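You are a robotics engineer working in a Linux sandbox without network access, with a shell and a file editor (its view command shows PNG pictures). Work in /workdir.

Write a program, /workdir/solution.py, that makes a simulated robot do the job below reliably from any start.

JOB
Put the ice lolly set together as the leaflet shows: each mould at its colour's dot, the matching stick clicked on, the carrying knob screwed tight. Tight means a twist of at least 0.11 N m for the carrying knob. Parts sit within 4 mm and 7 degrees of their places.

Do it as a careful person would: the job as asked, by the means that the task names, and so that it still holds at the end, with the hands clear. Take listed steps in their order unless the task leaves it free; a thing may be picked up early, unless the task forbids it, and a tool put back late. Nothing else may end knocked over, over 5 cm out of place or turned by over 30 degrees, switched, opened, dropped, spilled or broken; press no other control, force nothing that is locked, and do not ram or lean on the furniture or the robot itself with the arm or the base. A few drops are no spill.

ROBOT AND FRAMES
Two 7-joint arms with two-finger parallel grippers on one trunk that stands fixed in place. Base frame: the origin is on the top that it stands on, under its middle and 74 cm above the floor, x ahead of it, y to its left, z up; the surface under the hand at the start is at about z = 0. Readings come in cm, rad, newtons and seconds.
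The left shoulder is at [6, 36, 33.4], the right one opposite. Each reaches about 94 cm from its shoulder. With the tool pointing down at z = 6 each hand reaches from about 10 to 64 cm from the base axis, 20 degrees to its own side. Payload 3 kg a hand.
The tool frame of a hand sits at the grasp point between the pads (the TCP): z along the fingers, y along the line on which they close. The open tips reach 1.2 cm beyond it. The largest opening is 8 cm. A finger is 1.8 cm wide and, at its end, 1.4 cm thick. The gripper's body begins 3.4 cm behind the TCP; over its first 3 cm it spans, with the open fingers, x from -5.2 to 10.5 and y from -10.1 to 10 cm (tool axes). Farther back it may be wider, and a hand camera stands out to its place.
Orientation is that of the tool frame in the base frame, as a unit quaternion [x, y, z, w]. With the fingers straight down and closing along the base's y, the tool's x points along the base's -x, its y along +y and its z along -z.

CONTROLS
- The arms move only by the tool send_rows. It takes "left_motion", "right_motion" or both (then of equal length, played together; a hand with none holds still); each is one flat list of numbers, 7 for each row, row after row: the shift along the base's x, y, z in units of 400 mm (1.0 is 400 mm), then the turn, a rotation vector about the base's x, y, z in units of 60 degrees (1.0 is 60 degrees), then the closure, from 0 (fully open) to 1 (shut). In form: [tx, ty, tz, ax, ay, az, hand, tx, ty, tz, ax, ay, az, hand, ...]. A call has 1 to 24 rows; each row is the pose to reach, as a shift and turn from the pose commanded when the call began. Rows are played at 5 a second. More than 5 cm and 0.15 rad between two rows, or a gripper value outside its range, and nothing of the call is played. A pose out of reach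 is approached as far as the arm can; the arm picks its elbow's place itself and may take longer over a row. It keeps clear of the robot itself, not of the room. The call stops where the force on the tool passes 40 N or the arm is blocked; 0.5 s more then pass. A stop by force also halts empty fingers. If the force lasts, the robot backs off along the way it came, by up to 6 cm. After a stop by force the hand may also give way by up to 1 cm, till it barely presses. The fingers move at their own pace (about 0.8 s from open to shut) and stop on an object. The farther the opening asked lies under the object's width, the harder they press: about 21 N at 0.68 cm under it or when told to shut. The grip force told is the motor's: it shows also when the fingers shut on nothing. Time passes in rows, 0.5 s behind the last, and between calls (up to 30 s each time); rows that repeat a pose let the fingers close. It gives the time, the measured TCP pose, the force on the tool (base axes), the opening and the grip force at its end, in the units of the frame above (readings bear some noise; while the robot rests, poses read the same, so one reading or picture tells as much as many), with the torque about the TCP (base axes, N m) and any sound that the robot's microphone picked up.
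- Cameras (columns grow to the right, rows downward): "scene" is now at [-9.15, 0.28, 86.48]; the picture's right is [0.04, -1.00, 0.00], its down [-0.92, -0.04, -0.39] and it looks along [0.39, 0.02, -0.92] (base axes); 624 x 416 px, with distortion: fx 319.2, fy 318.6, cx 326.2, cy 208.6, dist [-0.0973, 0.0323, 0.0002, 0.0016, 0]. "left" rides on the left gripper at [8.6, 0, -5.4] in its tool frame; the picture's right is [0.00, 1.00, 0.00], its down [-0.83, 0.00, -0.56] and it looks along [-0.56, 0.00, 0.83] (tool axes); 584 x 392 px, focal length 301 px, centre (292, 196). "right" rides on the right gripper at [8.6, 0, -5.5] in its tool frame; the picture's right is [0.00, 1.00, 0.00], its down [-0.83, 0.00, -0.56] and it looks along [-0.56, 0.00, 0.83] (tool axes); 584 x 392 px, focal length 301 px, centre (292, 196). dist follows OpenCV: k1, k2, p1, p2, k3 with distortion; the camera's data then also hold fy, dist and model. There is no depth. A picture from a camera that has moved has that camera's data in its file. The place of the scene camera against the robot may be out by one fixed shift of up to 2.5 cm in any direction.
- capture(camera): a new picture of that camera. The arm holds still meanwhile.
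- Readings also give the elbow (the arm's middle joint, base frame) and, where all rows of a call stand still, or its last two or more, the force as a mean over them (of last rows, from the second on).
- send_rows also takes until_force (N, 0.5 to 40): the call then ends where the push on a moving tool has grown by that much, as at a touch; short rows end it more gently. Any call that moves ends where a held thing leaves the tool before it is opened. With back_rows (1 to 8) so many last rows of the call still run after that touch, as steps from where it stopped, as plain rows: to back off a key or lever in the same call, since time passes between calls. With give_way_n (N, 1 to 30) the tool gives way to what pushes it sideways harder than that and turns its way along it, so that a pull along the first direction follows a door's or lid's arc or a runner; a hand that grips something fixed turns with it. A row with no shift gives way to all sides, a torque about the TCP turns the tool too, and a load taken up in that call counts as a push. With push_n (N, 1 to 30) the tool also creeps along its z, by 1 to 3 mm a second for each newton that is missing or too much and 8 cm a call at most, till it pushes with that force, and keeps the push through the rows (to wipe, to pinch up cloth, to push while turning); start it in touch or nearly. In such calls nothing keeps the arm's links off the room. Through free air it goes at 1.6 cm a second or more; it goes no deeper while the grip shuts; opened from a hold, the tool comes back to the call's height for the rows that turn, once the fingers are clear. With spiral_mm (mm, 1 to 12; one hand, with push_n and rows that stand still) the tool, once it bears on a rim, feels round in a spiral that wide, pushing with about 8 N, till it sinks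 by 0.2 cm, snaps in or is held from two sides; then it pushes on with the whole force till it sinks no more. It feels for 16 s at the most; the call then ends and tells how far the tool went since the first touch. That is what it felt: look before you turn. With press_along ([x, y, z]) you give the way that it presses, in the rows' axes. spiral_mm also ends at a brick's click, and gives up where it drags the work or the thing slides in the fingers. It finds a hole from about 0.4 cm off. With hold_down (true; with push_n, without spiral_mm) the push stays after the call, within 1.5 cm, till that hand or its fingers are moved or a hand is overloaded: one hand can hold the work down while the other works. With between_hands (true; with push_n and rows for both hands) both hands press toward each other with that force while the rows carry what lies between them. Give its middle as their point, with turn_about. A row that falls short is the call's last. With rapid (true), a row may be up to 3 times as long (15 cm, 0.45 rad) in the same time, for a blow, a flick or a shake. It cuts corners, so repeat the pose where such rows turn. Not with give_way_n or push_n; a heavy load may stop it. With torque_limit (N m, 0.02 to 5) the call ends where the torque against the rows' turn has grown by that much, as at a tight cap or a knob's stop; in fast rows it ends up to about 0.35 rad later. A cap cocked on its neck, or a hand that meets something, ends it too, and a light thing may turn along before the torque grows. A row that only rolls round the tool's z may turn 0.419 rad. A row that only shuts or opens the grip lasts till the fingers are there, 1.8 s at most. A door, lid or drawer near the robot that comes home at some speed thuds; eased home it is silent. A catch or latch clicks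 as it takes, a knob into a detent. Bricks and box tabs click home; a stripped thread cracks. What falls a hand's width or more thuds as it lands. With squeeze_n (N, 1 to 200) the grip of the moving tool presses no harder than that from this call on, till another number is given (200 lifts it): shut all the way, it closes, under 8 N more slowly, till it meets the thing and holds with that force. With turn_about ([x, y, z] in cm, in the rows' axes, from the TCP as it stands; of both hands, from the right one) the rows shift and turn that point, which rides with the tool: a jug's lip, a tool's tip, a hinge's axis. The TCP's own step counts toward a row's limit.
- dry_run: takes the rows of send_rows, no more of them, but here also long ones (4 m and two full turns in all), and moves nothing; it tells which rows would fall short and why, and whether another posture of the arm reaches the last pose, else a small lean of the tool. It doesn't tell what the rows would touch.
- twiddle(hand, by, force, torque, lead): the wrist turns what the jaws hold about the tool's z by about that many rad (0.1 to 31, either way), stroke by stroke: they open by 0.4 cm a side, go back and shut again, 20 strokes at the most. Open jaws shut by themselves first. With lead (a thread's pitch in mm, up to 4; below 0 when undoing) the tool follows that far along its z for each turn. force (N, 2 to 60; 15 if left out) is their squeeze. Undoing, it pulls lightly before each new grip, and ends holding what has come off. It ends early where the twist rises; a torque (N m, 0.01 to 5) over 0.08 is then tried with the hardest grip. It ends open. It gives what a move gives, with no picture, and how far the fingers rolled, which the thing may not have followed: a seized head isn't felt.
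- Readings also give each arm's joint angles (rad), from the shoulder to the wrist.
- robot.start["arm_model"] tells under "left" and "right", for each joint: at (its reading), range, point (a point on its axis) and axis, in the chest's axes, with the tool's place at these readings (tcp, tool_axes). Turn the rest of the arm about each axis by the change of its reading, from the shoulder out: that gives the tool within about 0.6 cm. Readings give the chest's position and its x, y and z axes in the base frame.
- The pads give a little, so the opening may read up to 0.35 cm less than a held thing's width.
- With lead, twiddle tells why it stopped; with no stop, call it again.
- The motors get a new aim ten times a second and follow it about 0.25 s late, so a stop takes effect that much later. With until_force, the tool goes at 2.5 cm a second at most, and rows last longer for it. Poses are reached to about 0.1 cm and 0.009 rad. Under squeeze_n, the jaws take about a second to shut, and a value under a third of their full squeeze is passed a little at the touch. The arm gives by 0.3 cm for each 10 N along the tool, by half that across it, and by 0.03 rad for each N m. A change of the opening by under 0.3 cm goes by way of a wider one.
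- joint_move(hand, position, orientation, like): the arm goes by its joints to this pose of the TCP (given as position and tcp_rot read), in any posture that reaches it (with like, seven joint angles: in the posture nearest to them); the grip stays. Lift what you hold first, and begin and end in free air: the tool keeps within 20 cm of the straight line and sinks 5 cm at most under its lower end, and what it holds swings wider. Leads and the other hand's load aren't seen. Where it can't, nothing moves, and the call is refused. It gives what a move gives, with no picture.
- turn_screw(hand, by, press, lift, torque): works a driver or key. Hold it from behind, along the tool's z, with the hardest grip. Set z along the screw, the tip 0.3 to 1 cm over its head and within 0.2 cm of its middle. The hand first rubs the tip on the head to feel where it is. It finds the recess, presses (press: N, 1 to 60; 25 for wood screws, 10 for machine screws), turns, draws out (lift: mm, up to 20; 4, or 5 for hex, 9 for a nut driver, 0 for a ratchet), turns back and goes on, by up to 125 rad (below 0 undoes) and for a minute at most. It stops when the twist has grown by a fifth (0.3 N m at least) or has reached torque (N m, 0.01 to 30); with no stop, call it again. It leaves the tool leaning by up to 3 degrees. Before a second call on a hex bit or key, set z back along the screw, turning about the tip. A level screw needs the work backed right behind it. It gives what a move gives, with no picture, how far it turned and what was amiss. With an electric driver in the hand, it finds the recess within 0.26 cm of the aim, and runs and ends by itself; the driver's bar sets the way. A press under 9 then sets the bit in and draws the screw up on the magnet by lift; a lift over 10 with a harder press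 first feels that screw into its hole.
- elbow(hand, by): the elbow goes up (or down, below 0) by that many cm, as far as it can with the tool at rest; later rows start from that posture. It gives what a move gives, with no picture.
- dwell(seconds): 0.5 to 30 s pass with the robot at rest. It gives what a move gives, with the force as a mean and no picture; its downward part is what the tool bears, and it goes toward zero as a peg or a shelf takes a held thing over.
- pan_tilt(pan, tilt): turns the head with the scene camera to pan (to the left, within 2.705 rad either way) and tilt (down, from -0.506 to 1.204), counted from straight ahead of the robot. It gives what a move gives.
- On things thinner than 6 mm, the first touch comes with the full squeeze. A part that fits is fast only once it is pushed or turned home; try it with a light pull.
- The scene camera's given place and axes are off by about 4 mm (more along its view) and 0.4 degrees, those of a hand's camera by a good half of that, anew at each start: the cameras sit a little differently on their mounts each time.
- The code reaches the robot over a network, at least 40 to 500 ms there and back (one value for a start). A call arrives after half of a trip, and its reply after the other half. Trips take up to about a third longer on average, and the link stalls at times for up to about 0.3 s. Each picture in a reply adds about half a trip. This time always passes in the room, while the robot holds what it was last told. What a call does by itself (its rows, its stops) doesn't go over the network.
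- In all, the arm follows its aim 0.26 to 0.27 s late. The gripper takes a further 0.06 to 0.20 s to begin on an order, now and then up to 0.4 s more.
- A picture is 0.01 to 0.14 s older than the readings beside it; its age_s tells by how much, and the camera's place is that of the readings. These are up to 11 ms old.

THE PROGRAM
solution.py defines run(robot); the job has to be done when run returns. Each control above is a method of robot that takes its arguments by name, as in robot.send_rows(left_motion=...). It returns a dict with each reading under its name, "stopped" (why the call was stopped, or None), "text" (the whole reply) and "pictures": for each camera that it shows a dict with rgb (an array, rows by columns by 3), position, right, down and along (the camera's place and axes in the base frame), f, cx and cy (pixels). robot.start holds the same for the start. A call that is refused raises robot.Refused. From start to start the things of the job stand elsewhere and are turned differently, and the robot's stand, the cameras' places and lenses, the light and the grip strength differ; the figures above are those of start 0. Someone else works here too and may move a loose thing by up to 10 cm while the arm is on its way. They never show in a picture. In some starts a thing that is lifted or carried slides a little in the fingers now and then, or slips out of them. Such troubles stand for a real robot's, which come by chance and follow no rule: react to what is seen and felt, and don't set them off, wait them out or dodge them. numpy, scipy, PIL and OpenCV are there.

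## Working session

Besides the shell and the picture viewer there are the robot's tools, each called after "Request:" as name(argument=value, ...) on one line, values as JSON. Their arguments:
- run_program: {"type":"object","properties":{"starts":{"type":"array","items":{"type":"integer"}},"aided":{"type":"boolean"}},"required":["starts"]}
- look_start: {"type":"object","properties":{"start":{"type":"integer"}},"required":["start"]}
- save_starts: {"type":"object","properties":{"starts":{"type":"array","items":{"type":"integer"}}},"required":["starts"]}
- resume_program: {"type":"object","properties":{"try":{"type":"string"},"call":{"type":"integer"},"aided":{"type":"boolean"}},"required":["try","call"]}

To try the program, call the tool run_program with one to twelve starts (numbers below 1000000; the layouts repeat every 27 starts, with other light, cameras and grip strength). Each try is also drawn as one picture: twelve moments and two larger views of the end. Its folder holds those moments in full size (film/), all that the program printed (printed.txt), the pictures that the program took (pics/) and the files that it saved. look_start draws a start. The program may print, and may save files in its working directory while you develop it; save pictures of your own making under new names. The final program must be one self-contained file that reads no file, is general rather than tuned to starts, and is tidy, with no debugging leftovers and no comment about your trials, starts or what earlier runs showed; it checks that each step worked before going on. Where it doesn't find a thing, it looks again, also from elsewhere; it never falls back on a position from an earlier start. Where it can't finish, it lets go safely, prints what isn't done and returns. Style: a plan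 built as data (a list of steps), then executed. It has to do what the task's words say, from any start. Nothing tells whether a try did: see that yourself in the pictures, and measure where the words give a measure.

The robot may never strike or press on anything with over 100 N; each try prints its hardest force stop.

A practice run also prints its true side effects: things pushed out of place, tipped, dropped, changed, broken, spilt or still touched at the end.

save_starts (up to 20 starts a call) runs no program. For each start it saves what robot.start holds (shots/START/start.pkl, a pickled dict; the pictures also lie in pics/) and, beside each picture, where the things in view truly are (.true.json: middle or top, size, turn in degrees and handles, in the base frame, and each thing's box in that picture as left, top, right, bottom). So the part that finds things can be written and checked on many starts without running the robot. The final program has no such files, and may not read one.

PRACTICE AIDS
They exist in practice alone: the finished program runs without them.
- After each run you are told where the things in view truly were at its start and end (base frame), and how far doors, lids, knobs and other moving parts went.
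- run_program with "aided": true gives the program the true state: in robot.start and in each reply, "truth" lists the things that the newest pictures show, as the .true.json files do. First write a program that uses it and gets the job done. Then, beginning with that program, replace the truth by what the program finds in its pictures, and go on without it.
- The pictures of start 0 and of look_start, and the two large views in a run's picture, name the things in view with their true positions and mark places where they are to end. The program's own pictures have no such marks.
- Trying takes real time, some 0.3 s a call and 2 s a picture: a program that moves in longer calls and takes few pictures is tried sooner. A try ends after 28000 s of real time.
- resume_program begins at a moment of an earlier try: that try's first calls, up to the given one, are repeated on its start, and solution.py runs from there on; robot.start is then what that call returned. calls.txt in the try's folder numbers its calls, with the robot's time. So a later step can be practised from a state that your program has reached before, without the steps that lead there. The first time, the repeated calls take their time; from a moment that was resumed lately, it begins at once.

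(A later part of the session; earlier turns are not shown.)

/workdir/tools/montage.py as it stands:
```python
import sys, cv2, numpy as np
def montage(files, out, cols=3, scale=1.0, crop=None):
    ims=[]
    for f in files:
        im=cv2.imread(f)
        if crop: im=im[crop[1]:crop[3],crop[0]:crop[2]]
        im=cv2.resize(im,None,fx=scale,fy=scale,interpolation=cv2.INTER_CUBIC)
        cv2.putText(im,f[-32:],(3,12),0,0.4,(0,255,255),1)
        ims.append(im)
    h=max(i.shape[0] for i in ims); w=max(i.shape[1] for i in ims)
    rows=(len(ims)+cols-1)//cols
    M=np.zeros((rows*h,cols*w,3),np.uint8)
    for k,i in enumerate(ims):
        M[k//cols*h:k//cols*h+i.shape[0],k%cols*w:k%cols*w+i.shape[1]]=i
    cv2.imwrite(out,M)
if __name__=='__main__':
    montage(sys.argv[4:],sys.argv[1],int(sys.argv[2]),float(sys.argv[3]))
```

View /workdir/view/m0.png

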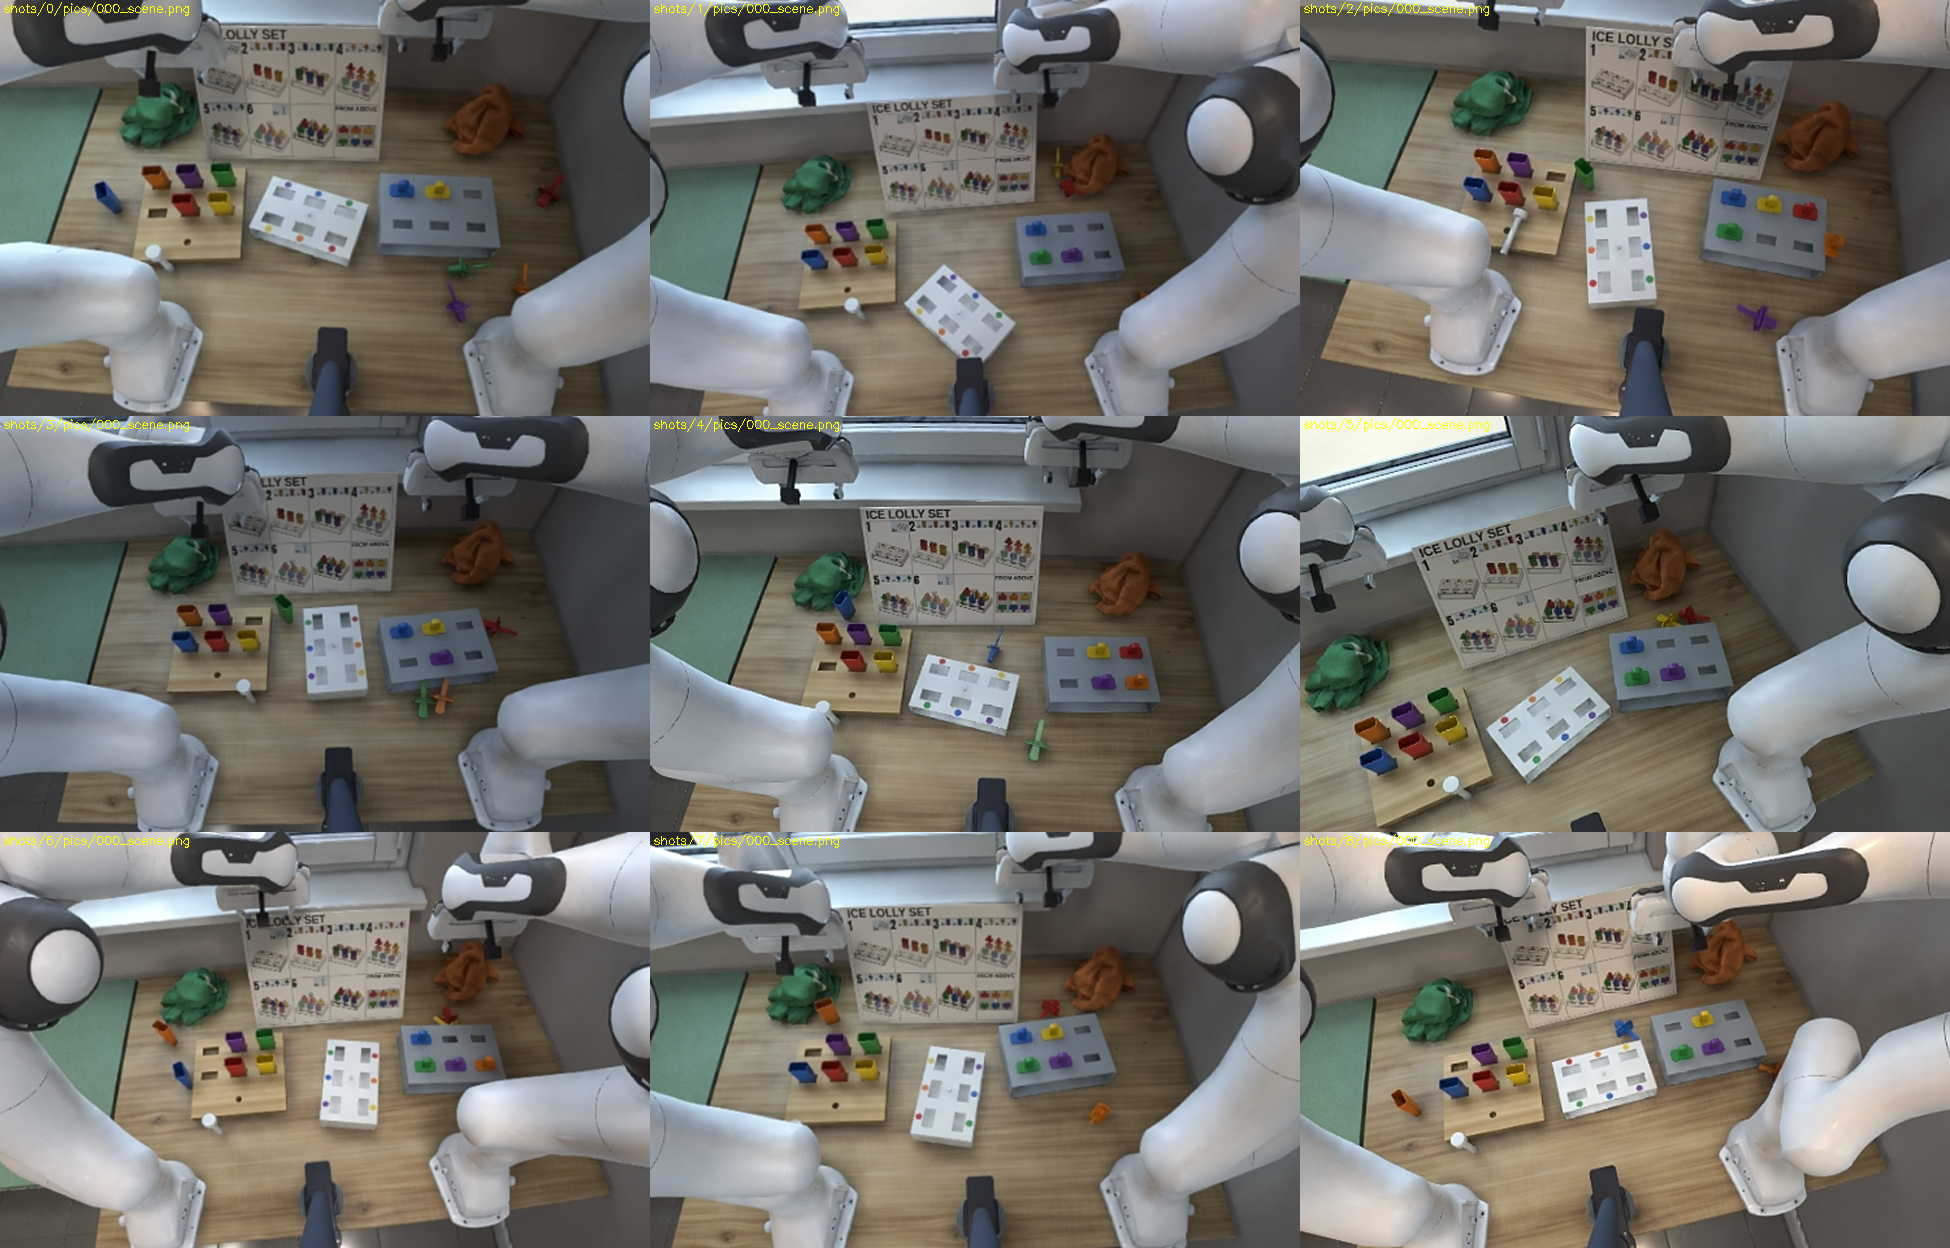

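View /workdir/view/m1.png

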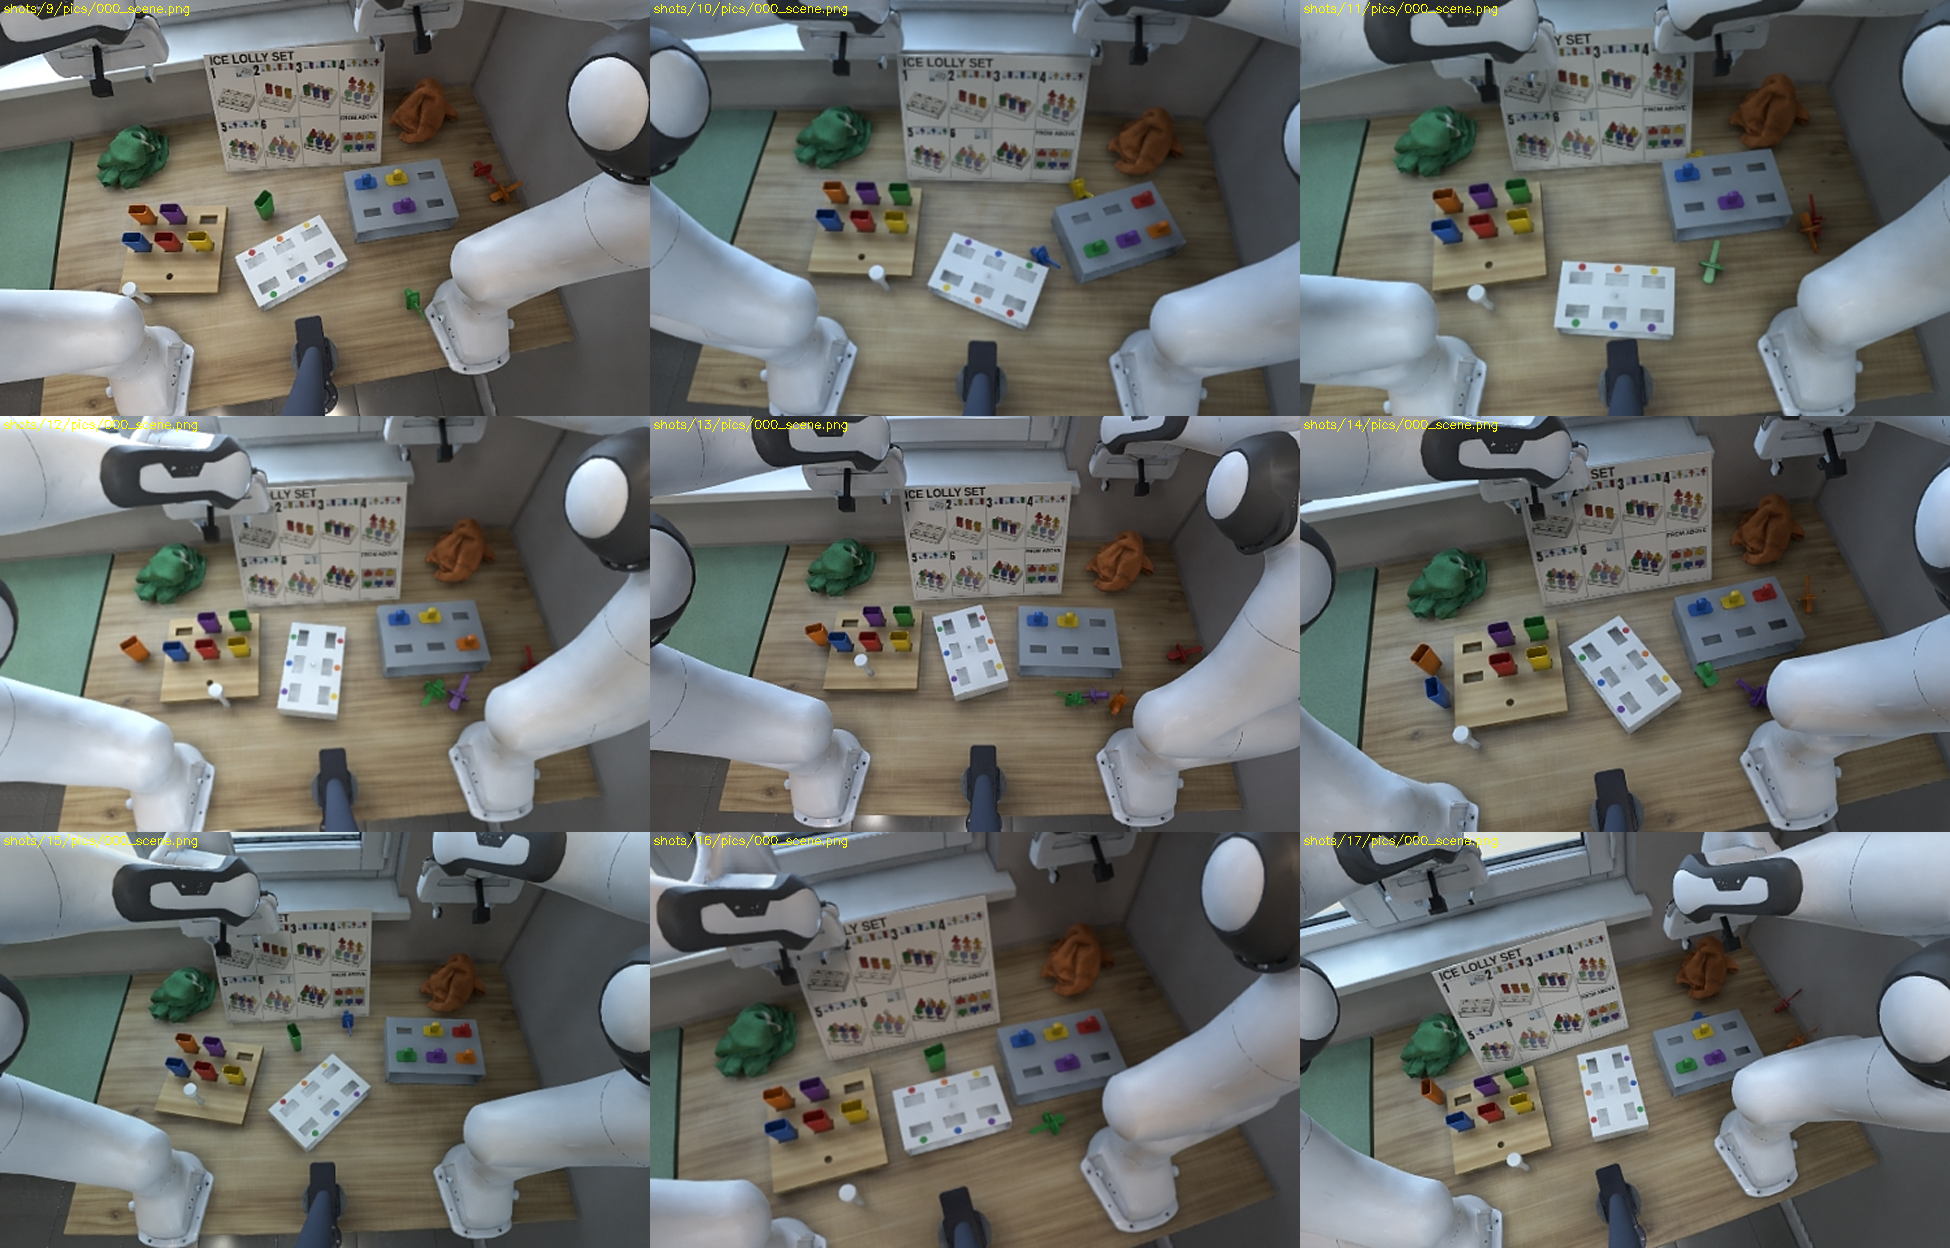

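View /workdir/view/m2.png

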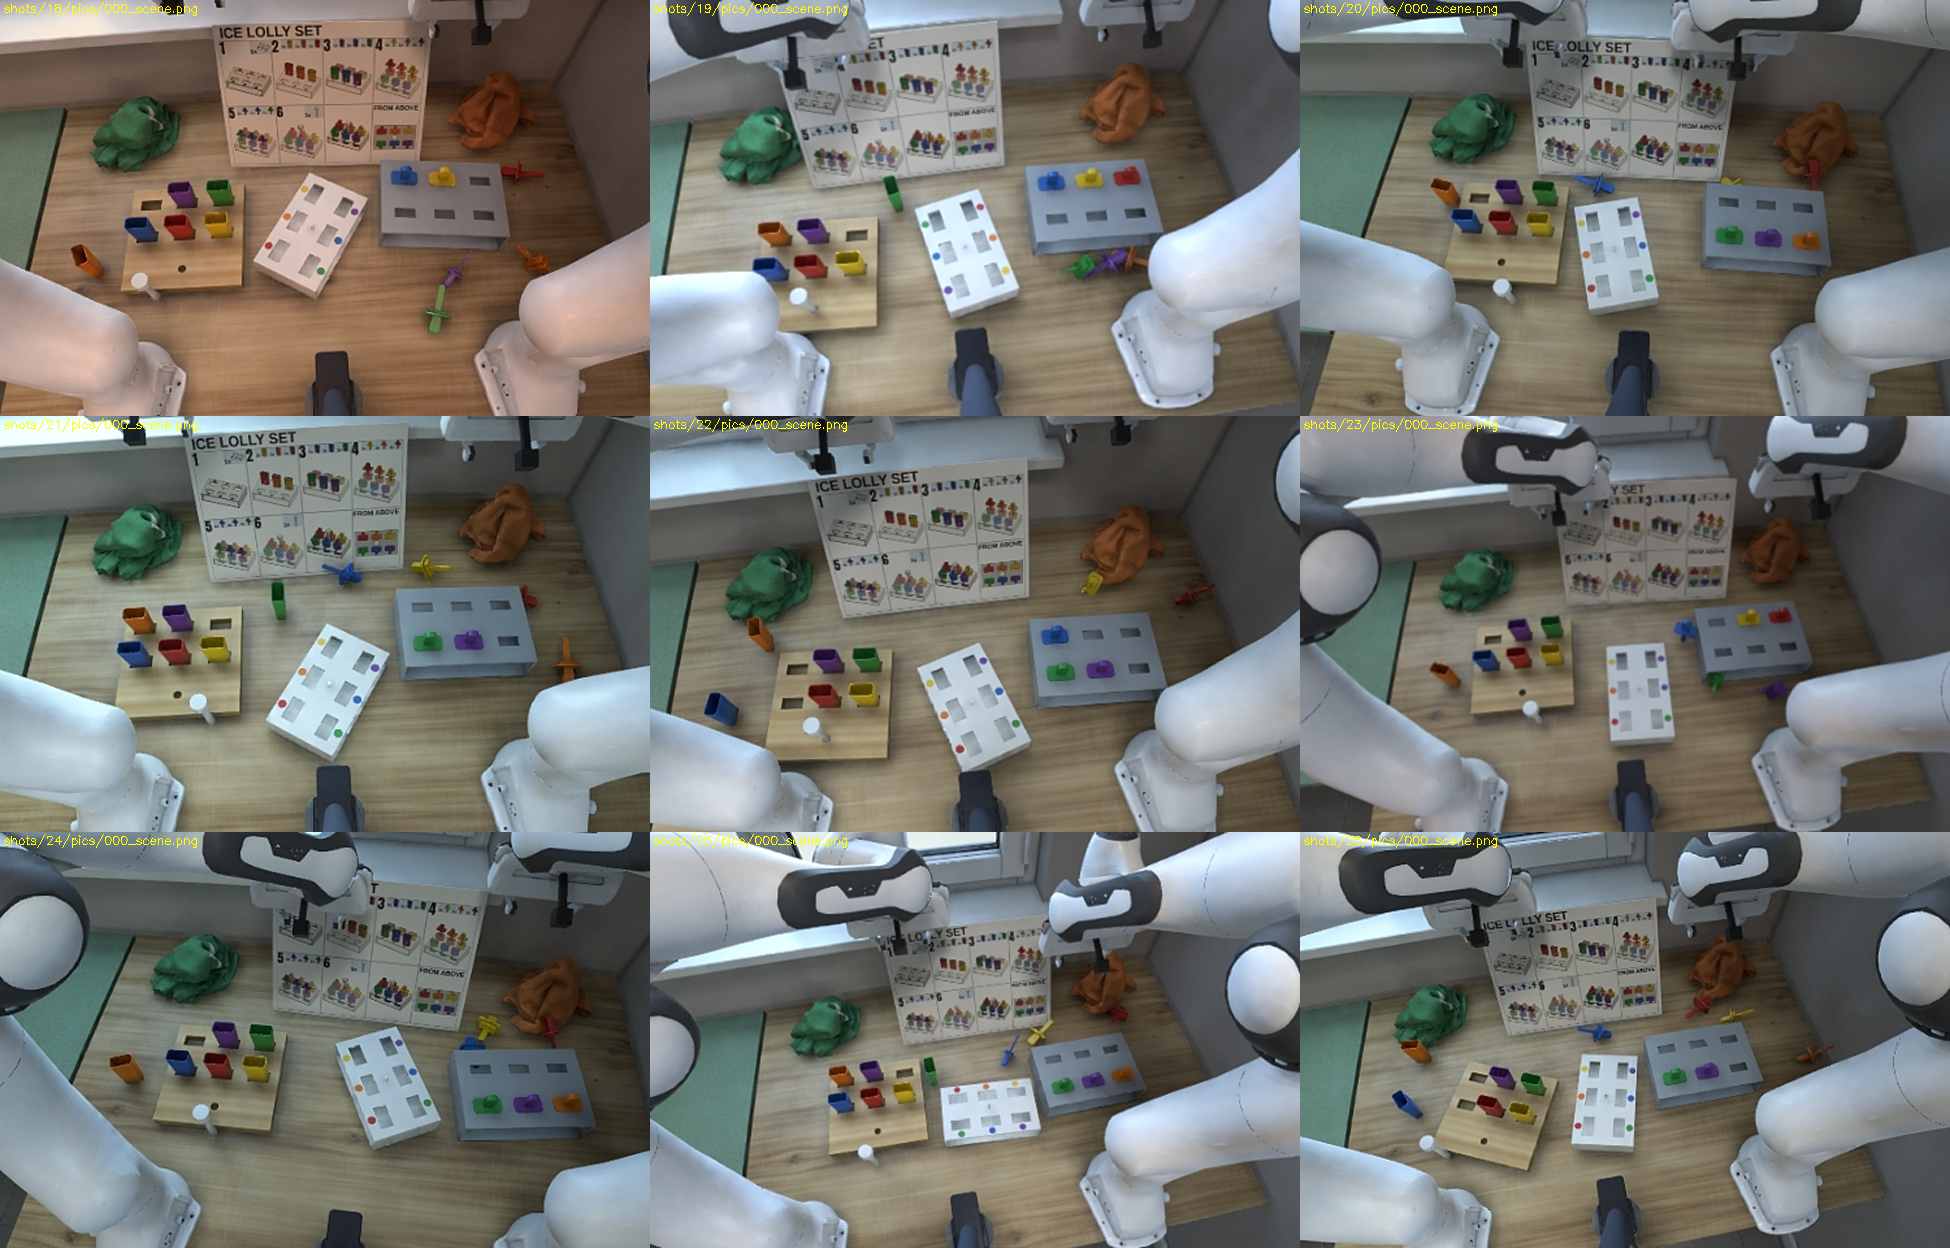

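```bash
cd /workdir; cat > tools/exlib.py <<'E'
import numpy as np, pickle, time
from scipy.spatial.transform import Rotation as Rot
def unit(v):
    v=np.asarray(v,float); return v/np.linalg.norm(v)
def Rz(a): return Rot.from_euler('z',a,degrees=True).as_matrix()
DOWN=np.diag([-1.,1,-1])
CAM=np.array([8.6,0,-5.45]); ALONG=unit([-0.5631,0,0.8264])
class Ex:
    def __init__(s,robot):
        s.r=robot; s.last=robot.start; s.grip={'left':0.,'right':0.}; s.n=0; s.log=[]
    def pose(s,h):
        return np.array(s.last[h+'_position'],float),Rot.from_quat(s.last[h+'_tcp_rot']).as_matrix()
    def take(s,r):
        s.last=r; return r
    def move(s,h,p=None,R=None,g=None,step=4.5,rstep=0.14,hold=0,**kw):
        p0,R0=s.pose(h)
        p=p0 if p is None else np.array(p,float); R=R0 if R is None else R
        if g is not None: s.grip[h]=g
        while True:
            p0,R0=s.pose(h)
            d=p-p0; rv=Rot.from_matrix(R@R0.T).as_rotvec()
            n=max(1,int(np.ceil(max(np.linalg.norm(d)/step,np.linalg.norm(rv)/rstep))))
            m=min(n,24-hold)
            rows=[]
            for k in list(range(1,m+1))+[m]*hold:
                rows+=list(d*k/n/40)+list(rv*k/n/np.radians(60))+[s.grip[h]]
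            r=s.take(s.r.send_rows(**{h+'_motion':[float(x) for x in rows]},**kw))
            if m==n or r['stopped']: break
        p1,R1=s.pose(h)
        print(h,'move',np.round(p,2),'->',p1,'rerr %.3f'%np.linalg.norm(Rot.from_matrix(R@R1.T).as_rotvec()),'F',r[h+'_wrist_force'],'open',r[h+'_opening'],r['stopped'],list(r['pictures']),'t',r['time'])
        return r
    def cap(s,c,tag=''):
        r=s.r.capture(camera=c)
        pic=r['pictures'][c]
        d=dict(pic=pic,cam=c,tag=tag,truth=r.get('truth'))
        if c!='scene': d['pose']=s.pose(c); d['opening']=s.last[c+'_opening']
        s.log.append(d); print('cap',len(s.log)-1,c,tag)
        pickle.dump(s.log,open('log.pkl','wb'))
        return r
    def look(s,h,target,dist,yaw=0,pitch=0,tag=''):
        # pitch: lean of the tool about its y; 34.3 makes the camera look straight down
        R=Rz(yaw)@Rot.from_euler('y',pitch,degrees=True).as_matrix()@DOWN
        cam=np.array(target)-R@ALONG*dist
        s.move(h,cam-R@CAM,R,hold=1)
        return s.cap(h,tag)
E
cat tools/exlib.py > solution.py; cat >> solution.py <<'E'
def run(robot):
    e=Ex(robot)
    r=e.move('left',[36,20,33]); print(r['text']); print(r.keys())
    r=e.cap('left'); print(r['text']); print(r.keys())
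    e.look('left',[58,21,12],27,0,-15,'leaflet L')
    e.look('left',[58,3,12],27,0,-15,'leaflet R')
    e.look('left',[32.5,6.2,6],22,0,34,'rack')
    e.look('left',[32.5,6.2,6],22,0,0,'rack')
    e.look('left',[32.5,6.2,6],16,-17,15,'rack')
    e.look('left',[38,34,6],20,0,34,'moulds')
    e.look('left',[38,34,6],20,0,0,'moulds')
    e.look('left',[35.5,52.8,4],18,0,0,'mould')
    e.look('left',[35.5,52.8,4],18,0,30,'mould')
    e.move('left',[35,40,30],DOWN)
    e.look('left',[20.6,36.4,5],22,-120,-10,'knob')
    e.move('left',[35,40,30],DOWN)
    e.move('right',[40,-25,33])
    e.look('right',[36,-20,6],20,0,34,'stand')
    e.look('right',[38.5,-17,8],15,0,0,'stand')
    e.look('right',[43.6,-50.2,1.9],16,0,20,'red')
    e.look('right',[43.6,-50.2,1.9],16,0,0,'red')
    e.move('right',[35,-25,33],DOWN)
    e.look('right',[20,-28,2],25,90,20,'lying')
    e.look('right',[22.7,-28.2,3],17,90,10,'lying')
    e.look('right',[22.7,-28.2,3],19,150,0,'lying')
    print(robot.dry_run(right_motion=[0,0,0.1,0,0,0,0])['text'])
    print(robot.dry_run(right_motion=[0,0,0.1,0,0,0,0,-1,0,0,0,0,0,0]))
E
```

```text
(no output)
```

Request:
run_program(starts=[0], aided=true)

```text
start 0: the program ran to its end; ended at 46 s after 42 calls; force stops 2, the hardest at 44 N; side effects: none; picture: runs/003_start0/film.png
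truly, at the start (base frame, cm): lolly rack middle [32.5, 6.2, 3.2], turned 73.0 degrees; red lolly mould middle [33.8, 33.6, 4.5], turned -86.0 degrees; orange lolly mould middle [40.7, 41.9, 4.5], turned -86.0 degrees; yellow lolly mould middle [34.3, 25.8, 4.5], turned -86.0 degrees; green lolly mould middle [41.8, 26.4, 4.5], turned -86.0 degrees; blue lolly mould middle [35.5, 52.8, 4.0], turned 26.0 degrees; purple lolly mould middle [41.2, 34.1, 4.5], turned -86.0 degrees; red lolly stick middle [43.6, -50.2, 1.9], turned -127.0 degrees; orange lolly stick middle [19.4, -39.7, 3.0], turned 179.0 degrees; yellow lolly stick middle [38.5, -21.5, 5.9], turned -90.0 degrees; green lolly stick middle [22.7, -28.2, 3.0], turned 89.0 degrees; blue lolly stick middle [38.5, -13.7, 5.9], turned -90.0 degrees; purple lolly stick middle [15.1, -24.8, 3.0], turned 28.0 degrees; carrying knob middle [20.6, 36.4, 5.2], turned -113.0 degrees; orange t-shirt middle [61.8, -35.3, 3.6]; lolly leaflet middle [59.6, 11.9, 13.3], turned -89.0 degrees
truly, at the end (base frame, cm): lolly rack middle [32.5, 6.2, 3.2], turned 73.0 degrees; red lolly mould middle [33.8, 33.6, 4.5], turned -86.0 degrees; orange lolly mould middle [40.7, 41.9, 4.5], turned -86.0 degrees; yellow lolly mould middle [34.3, 25.8, 4.5], turned -86.0 degrees; green lolly mould middle [41.8, 26.4, 4.5], turned -86.0 degrees; blue lolly mould middle [35.5, 52.8, 4.0], turned 26.0 degrees; purple lolly mould middle [41.2, 34.1, 4.5], turned -86.0 degrees; red lolly stick middle [43.6, -50.2, 1.9], turned -127.0 degrees; orange lolly stick middle [19.4, -39.7, 3.0], turned 179.0 degrees; yellow lolly stick middle [38.5, -21.5, 5.9], turned -90.0 degrees; green lolly stick middle [22.7, -28.2, 3.0], turned 89.0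 degrees; blue lolly stick middle [38.5, -13.7, 5.9], turned -90.0 degrees; purple lolly stick middle [15.1, -24.8, 3.0], turned 28.0 degrees; carrying knob middle [20.6, 36.4, 5.2], turned -113.0 degrees; drying stand middle [34.5, -21.5, 3.4], turned -90.0 degrees; mould block middle [33.8, 33.6, 1.1], turned -86.0 degrees
4 at its end (1 is at the shoulder); short by 36.9 cm and 0.0 rad; another posture of the arm reaches the last pose)', 'right hand would fall short': 'row 2 (row 2: joint 2, 4 at its end (1 is at the shoulder); short by 36.9 cm and 0.0 rad; another posture of the arm reaches the last pose)', 'truth': [{'name': 'lolly rack', 'centre': [32.5, 6.2, 3.2], 'size': [22.6, 13.6, 6.3], 'yaw': 73.0, 'tilt': 0, 'foot_top_z': [0.0, 6.3]}, {'name': 'red lolly mould', 'centre': [33.8, 33.6, 4.5], 'size': [4.6, 2.6, 8.0], 'yaw': -86.0, 'tilt': 0, 'foot_top_z': [0.5, 8.5]}, {'name': 'orange lolly mould', 'centre': [40.7, 41.9, 4.5], 'size': [4.6, 2.6, 8.0], 'yaw': -86.0, 'tilt': 0, 'foot_top_z': [0.5, 8.5]}, {'name': 'yellow lolly mould', 'centre': [34.3, 25.8, 4.5], 'size': [4.6, 2.6, 8.0], 'yaw': -86.0, 'tilt': 0, 'foot_top_z': [0.5, 8.5]}, {'name': 'green lolly mould', 'centre': [41.8, 26.4, 4.5], 'size': [4.6, 2.6, 8.0], 'yaw': -86.0, 'tilt': 0, 'foot_top_z': [0.5, 8.5]}, {'name': 'blue lolly mould', 'centre': [35.5, 52.8, 4.0], 'size': [4.6, 2.6, 8.0], 'yaw': 26.0, 'tilt': 0, 'foot_top_z': [0.0, 8.0]}, {'name': 'purple lolly mould', 'centre': [41.2, 34.1, 4.5], 'size': [4.6, 2.6, 8.0], 'yaw': -86.0, 'tilt': 0, 'foot_top_z': [0.5, 8.5]}, {'name': 'red lolly stick', 'centre': [43.6, -50.2, 1.9], 'size': [5.4, 3.2, 9.4], 'yaw': -127.0, 'tilt': 106, 'foot_top_z': [-1.0, 4.8]}, {'name': 'orange lolly stick', 'centre': [19.4, -39.7, 3.0], 'size': [5.4, 3.2, 9.4], 'yaw':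 179.0, 'tilt': 119, 'foot_top_z': [-1.7, 7.6]}, {'name': 'yellow lolly stick', 'centre': [38.5, -21.5, 5.9], 'size': [5.4, 3.2, 9.4], 'yaw': -90.0, 'tilt': 0, 'foot_top_z': [1.2, 10.6]}, {'name': 'green lolly stick', 'centre': [22.7, -28.2, 3.0], 'size': [5.4, 3.2, 9.4], 'yaw': 89.0, 'tilt': 119, 'foot_top_z': [-1.7, 7.6]}, {'name': 'blue lolly stick', 'centre': [38.5, -13.7, 5.9], 'size': [5.4, 3.2, 9.4], 'yaw': -90.0, 'tilt': 0, 'foot_top_z': [1.2, 10.6]}, {'name': 'purple lolly stick', 'centre': [15.1, -24.8, 3.0], 'size': [5.4, 3.2, 9.4], 'yaw': 28.0, 'tilt': 120, 'foot_top_z': [-1.7, 7.7]}, {'name': 'carrying knob', 'centre': [20.6, 36.4, 5.2], 'size': [3.2, 3.2, 10.3], 'yaw': -113.0, 'tilt': 0, 'foot_top_z': [0.0, 10.3]}, {'name': 'drying stand', 'centre': [34.5, -21.5, 3.4], 'size': [25.0, 17.0, 6.8], 'yaw': -90.0, 'tilt': 0, 'foot_top_z': [0.0, 6.8]}, {'name': 'mould block', 'centre': [33.8, 33.6, 1.1], 'size': [24.0, 23.0, 2.2], 'yaw': -86.0, 'tilt': 0, 'foot_top_z': [0.0, 2.2]}], 'pictures': {}}
```

```bash
cd /workdir; ls runs/003_start0 runs/003_start0/pics | head -80; cut -c1-330 runs/003_start0/printed.txt; head -5 runs/003_start0/calls.txt | cut -c1-300
```

```text
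runs/003_start0:
calls.txt
film
film.png
log.pkl
pics
printed.txt
solution.py

runs/003_start0/pics:
000_left.json
000_left.png
000_right.json
000_right.png
000_scene.json
000_scene.png
002_left.json
002_left.png
004_left.json
004_left.png
007_left.json
007_left.png
009_left.json
009_left.png
011_left.json
011_left.png
014_left.json
014_left.png
016_left.json
016_left.png
018_left.json
018_left.png
021_left.json
021_left.png
023_left.json
023_left.png
027_left.json
027_left.png
032_right.json
032_right.png
034_right.json
034_right.png
036_right.json
036_right.png
039_right.json
039_right.png
043_right.json
043_right.png
045_right.json
045_right.png
047_right.json
047_right.png
left move [36. 20. 33.] -> [36.17 20.15 32.98] rerr 0.006 F [-0.1, 0.4, 0.5] open 7.98 None [] t 1.4
time: 1.4
left_position: [36.17, 20.15, 32.98]
left_tcp_rot: [-0.001, 1.0, 0.002, 0.002]
left_wrist_force: [-0.1, 0.4, 0.5]
left_wrist_torque: [0.0, -0.01, -0.04]
left_opening: 7.98
left_gripper_force: 0.0
left_joint angles: [0.227, -0.677, 0.241, 2.69, 0.162, 1.119, 0.346]
left_elbow: [-7.56, 37.14, 63.1]
right_position: [58.62, -16.01, 28.25]
right_tcp_rot: [-0.001, 1.0, 0.0, 0.0]
right_wrist_force: [0.0, -0.2, -0.8]
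right_wrist_torque: [0.02, 0.03, 0.01]
right_opening: 8.01
right_gripper_force: 0.0
right_joint angles: [0.288, 0.096, 0.077, 2.082, -0.009, 0.965, 0.368]
right_elbow: [16.47, -32.35, 64.12]
left joints allow a turn about the tool's z of: [5.061, -2.269]
chest position: [-0.0, 0.0, 33.41]
chest axes: [[1.0, 0.0, 0.0], [0.0, 1.0, 0.0], [0.0, 0.0, 1.0]]
head pan, tilt: [0.042, 1.169]
dict_keys(['stopped', 'text', 'time', 'left_position', 'left_tcp_rot', 'left_wrist_force', 'left_wrist_torque', 'left_opening', 'left_gripper_force', 'left_joint angles', 'left_elbow', 'right_position', 'right_tcp_rot', 'right_wrist_force', 'right_wrist_torque', 'right_opening', 'right_gripper_force', 'right_joint angles', 'righ
cap 0 left 
taken
dict_keys(['stopped', 'text', 'taken', 'truth', 'pictures'])
left move [47.26 21.   26.58] -> [47.2  21.04 26.62] rerr 0.010 F [-1.2, -0.3, -0.1] open 7.98 None [] t 3.1
cap 1 left leaflet L
left move [47.26  3.   26.58] -> [47.17  2.76 26.32] rerr 0.004 F [0.6, -0.5, -0.1] open 7.98 None [] t 5.1
cap 2 left leaflet R
left move [36.48  6.2  18.67] -> [36.39  6.31 19.  ] rerr 0.004 F [0.3, 0.5, -0.2] open 7.98 None [] t 7.5
cap 3 left rack
left move [28.71  6.2  18.73] -> [28.91  6.25 18.62] rerr 0.006 F [0.8, -0.6, 0.2] open 7.98 None [] t 9.5
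cap 4 left rack
left move [34.05  5.73 13.61] -> [33.91  5.8  13.56] rerr 0.005 F [-0.6, 0.3, -0.8] open 7.98 None [] t 11.1
cap 5 left rack
left move [41.99 34.   16.67] -> [42.16 33.96 17.08] rerr 0.006 F [0.0, -0.5, -0.3] open 7.98 None [] t 13.5
cap 6 left moulds
left move [35.34 34.   17.08] -> [35.04 33.92 16.78] rerr 0.005 F [-0.2, -0.9, 0.2] open 7.98 None [] t 15.7
cap 7 left moulds
left move [33.96 52.8  13.43] -> [34.1  52.34 13.56] rerr 0.007 F [0.4, -0.3, 0.1] open 7.98 None [] t 17.7
cap 8 left mould
left move [38.88 52.8  12.93] -> [38.85 53.06 12.87] rerr 0.006 F [0.0, -0.2, 0.0] open 7.98 None [] t 19.5
cap 9 left mould
left move [35. 40. 30.] -> [34.9  40.   29.67] rerr 0.006 F [-0.1, -0.2, 0.0] open 7.98 None [] t 21.3
left move [23.57 41.55 16.88] -> [27.48 41.25 21.35] rerr 0.702 F [0.8, 1.3, 0.7] open 7.98 None [] t 25.3
cap 10 left knob
left move [35. 40. 30.] -> [35.15 39.95 30.21] rerr 0.007 F [0.6, 0.2, -0.3] open 7.98 None [] t 28.1
right move [ 40. -25.  33.] -> [ 40.15 -24.97  33.04] rerr 0.007 F [-0.1, 0.2, -0.6] open 8.01 None [] t 29.8
right move [ 39.99 -20.    16.67] -> [ 40.02 -19.88  16.57] rerr 0.007 F [-0.6, -0.8, 0.0] open 8.01 None [] t 31.6
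cap 11 right stand
right move [ 38.65 -17.    14.95] -> [ 38.52 -17.19  15.03] rerr 0.007 F [-0.1, -1.2, -1.1] open 8.01 None [] t 33.6
cap 12 right stand
right move [ 45.87 -50.2    9.34] -> [ 44.89 -46.93   9.64] rerr 0.032 F [0.2, 2.8, 0.9] open 8.01 stopped in row 9 (right hand): the force on the tool passed its limit at 40 N (the readings are from after the stop); the commanded pose is now the measured one [] t 36.2
cap 13 right red
right move [ 43.19 -50.2    9.67] -> [ 44.8  -47.02   9.54] rerr 0.232 F [1.0, 0.5, 0.3] open 8.01 stopped in row 3 (right hand): the force on the tool passed its limit at 44 N (the readings are from after the stop); the commanded pose is now the measured one [] t 37.4
cap 14 right red
right move [ 35. -25.  33.] -> [ 34.97 -25.27  32.92] rerr 0.012 F [1.1, -0.5, -0.1] open 8.01 None [] t 39.9
right move [ 20.   -27.94  18.17] -> [ 23.63 -26.93  21.79] rerr 0.378 F [-0.6, 0.0, 0.2] open 8.01 None [] t 43.5
cap 15 right lying
right move [ 22.7  -27.66  11.64] -> [ 23.63 -26.94  21.59] rerr 0.383 F [0.3, 0.2, -0.2] open 8.01 None [] t 44.5
cap 16 right lying
right move [ 24.52 -29.25  13.25] -> [ 23.74 -26.82  21.47] rerr 1.422 F [-0.7, 0.2, -0.4] open 8.01 None [] t 45.5
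cap 17 right lying
every row is in reach
{'stopped': None, 'text': 'right hand would fall short: row 2 (row 2: joint 2, 4 at its end (1 is at the shoulder); short by 36.9 cm and 0.0 rad; another posture of the arm reaches the last pose)', 'right hand would fall short': 'row 2 (row 2: joint 2, 4 at its end (1 is at the shoulder); short by 36.9 cm and 0.0 rad; another po
1 1.4 s send_rows
2 1.6 s capture
3 3.1 s send_rows
4 3.2 s capture
5 5.1 s send_rows
```

View /workdir/runs/003_start0/film.png

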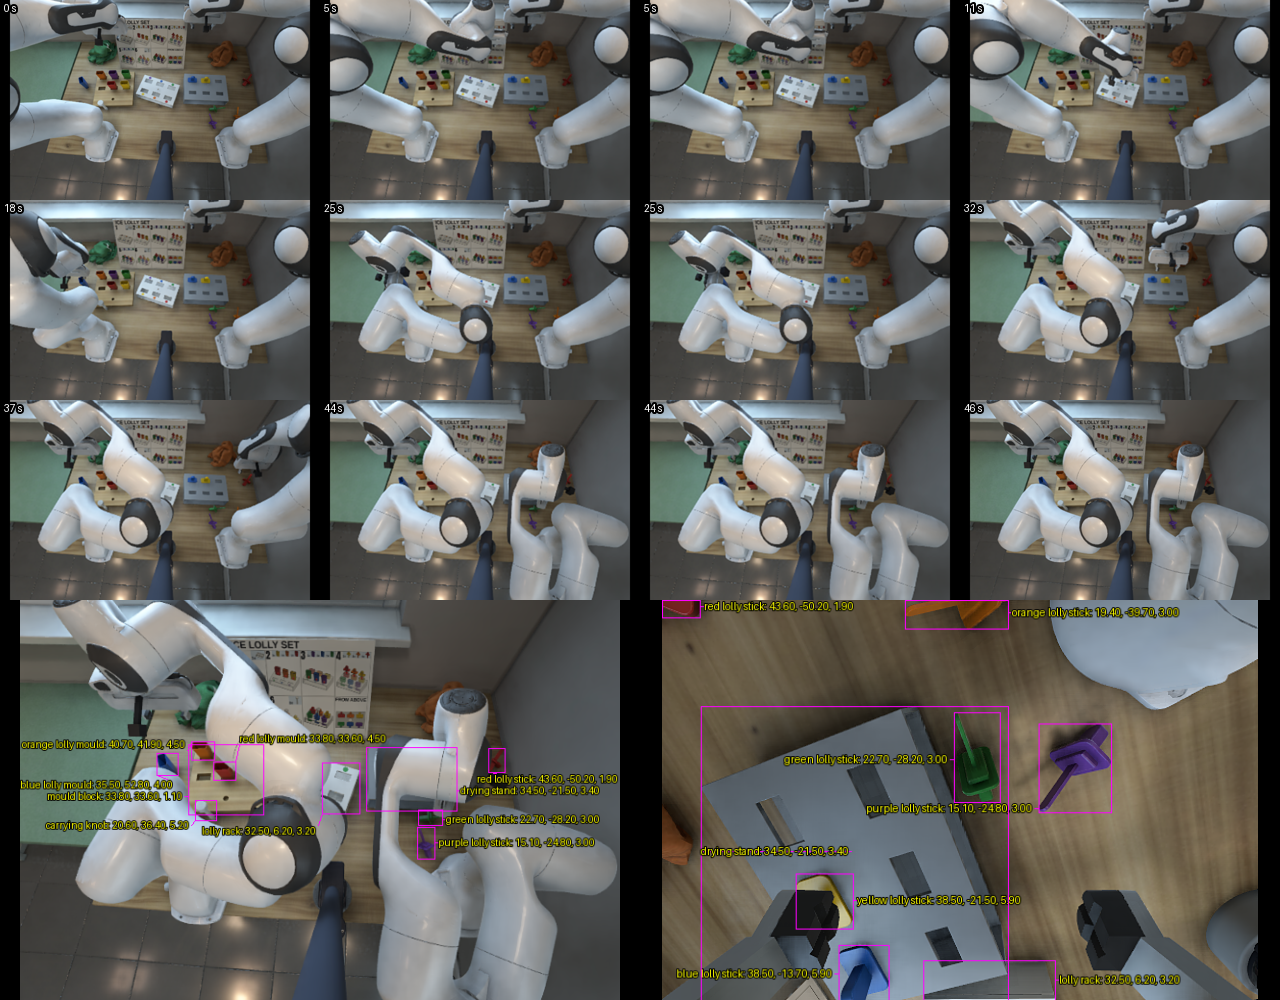

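```bash
cd /workdir; python3 - <<'E'
import cv2, numpy as np
P='runs/003_start0/pics/'
a=[cv2.resize(cv2.rotate(cv2.imread(P+f),cv2.ROTATE_180),None,fx=1.7,fy=1.7,interpolation=cv2.INTER_CUBIC) for f in ['004_left.png','007_left.png']]
cv2.imwrite('view/leaf.png',np.hstack(a))
E
cd runs/003_start0/pics; python3 /workdir/tools/montage.py /workdir/view/a.png 3 1.1 009_left.png 011_left.png 014_left.png 016_left.png 018_left.png 021_left.png 023_left.png 027_left.png 032_right.png 034_right.png 036_right.png 043_right.png
```

```text
(no output)
```

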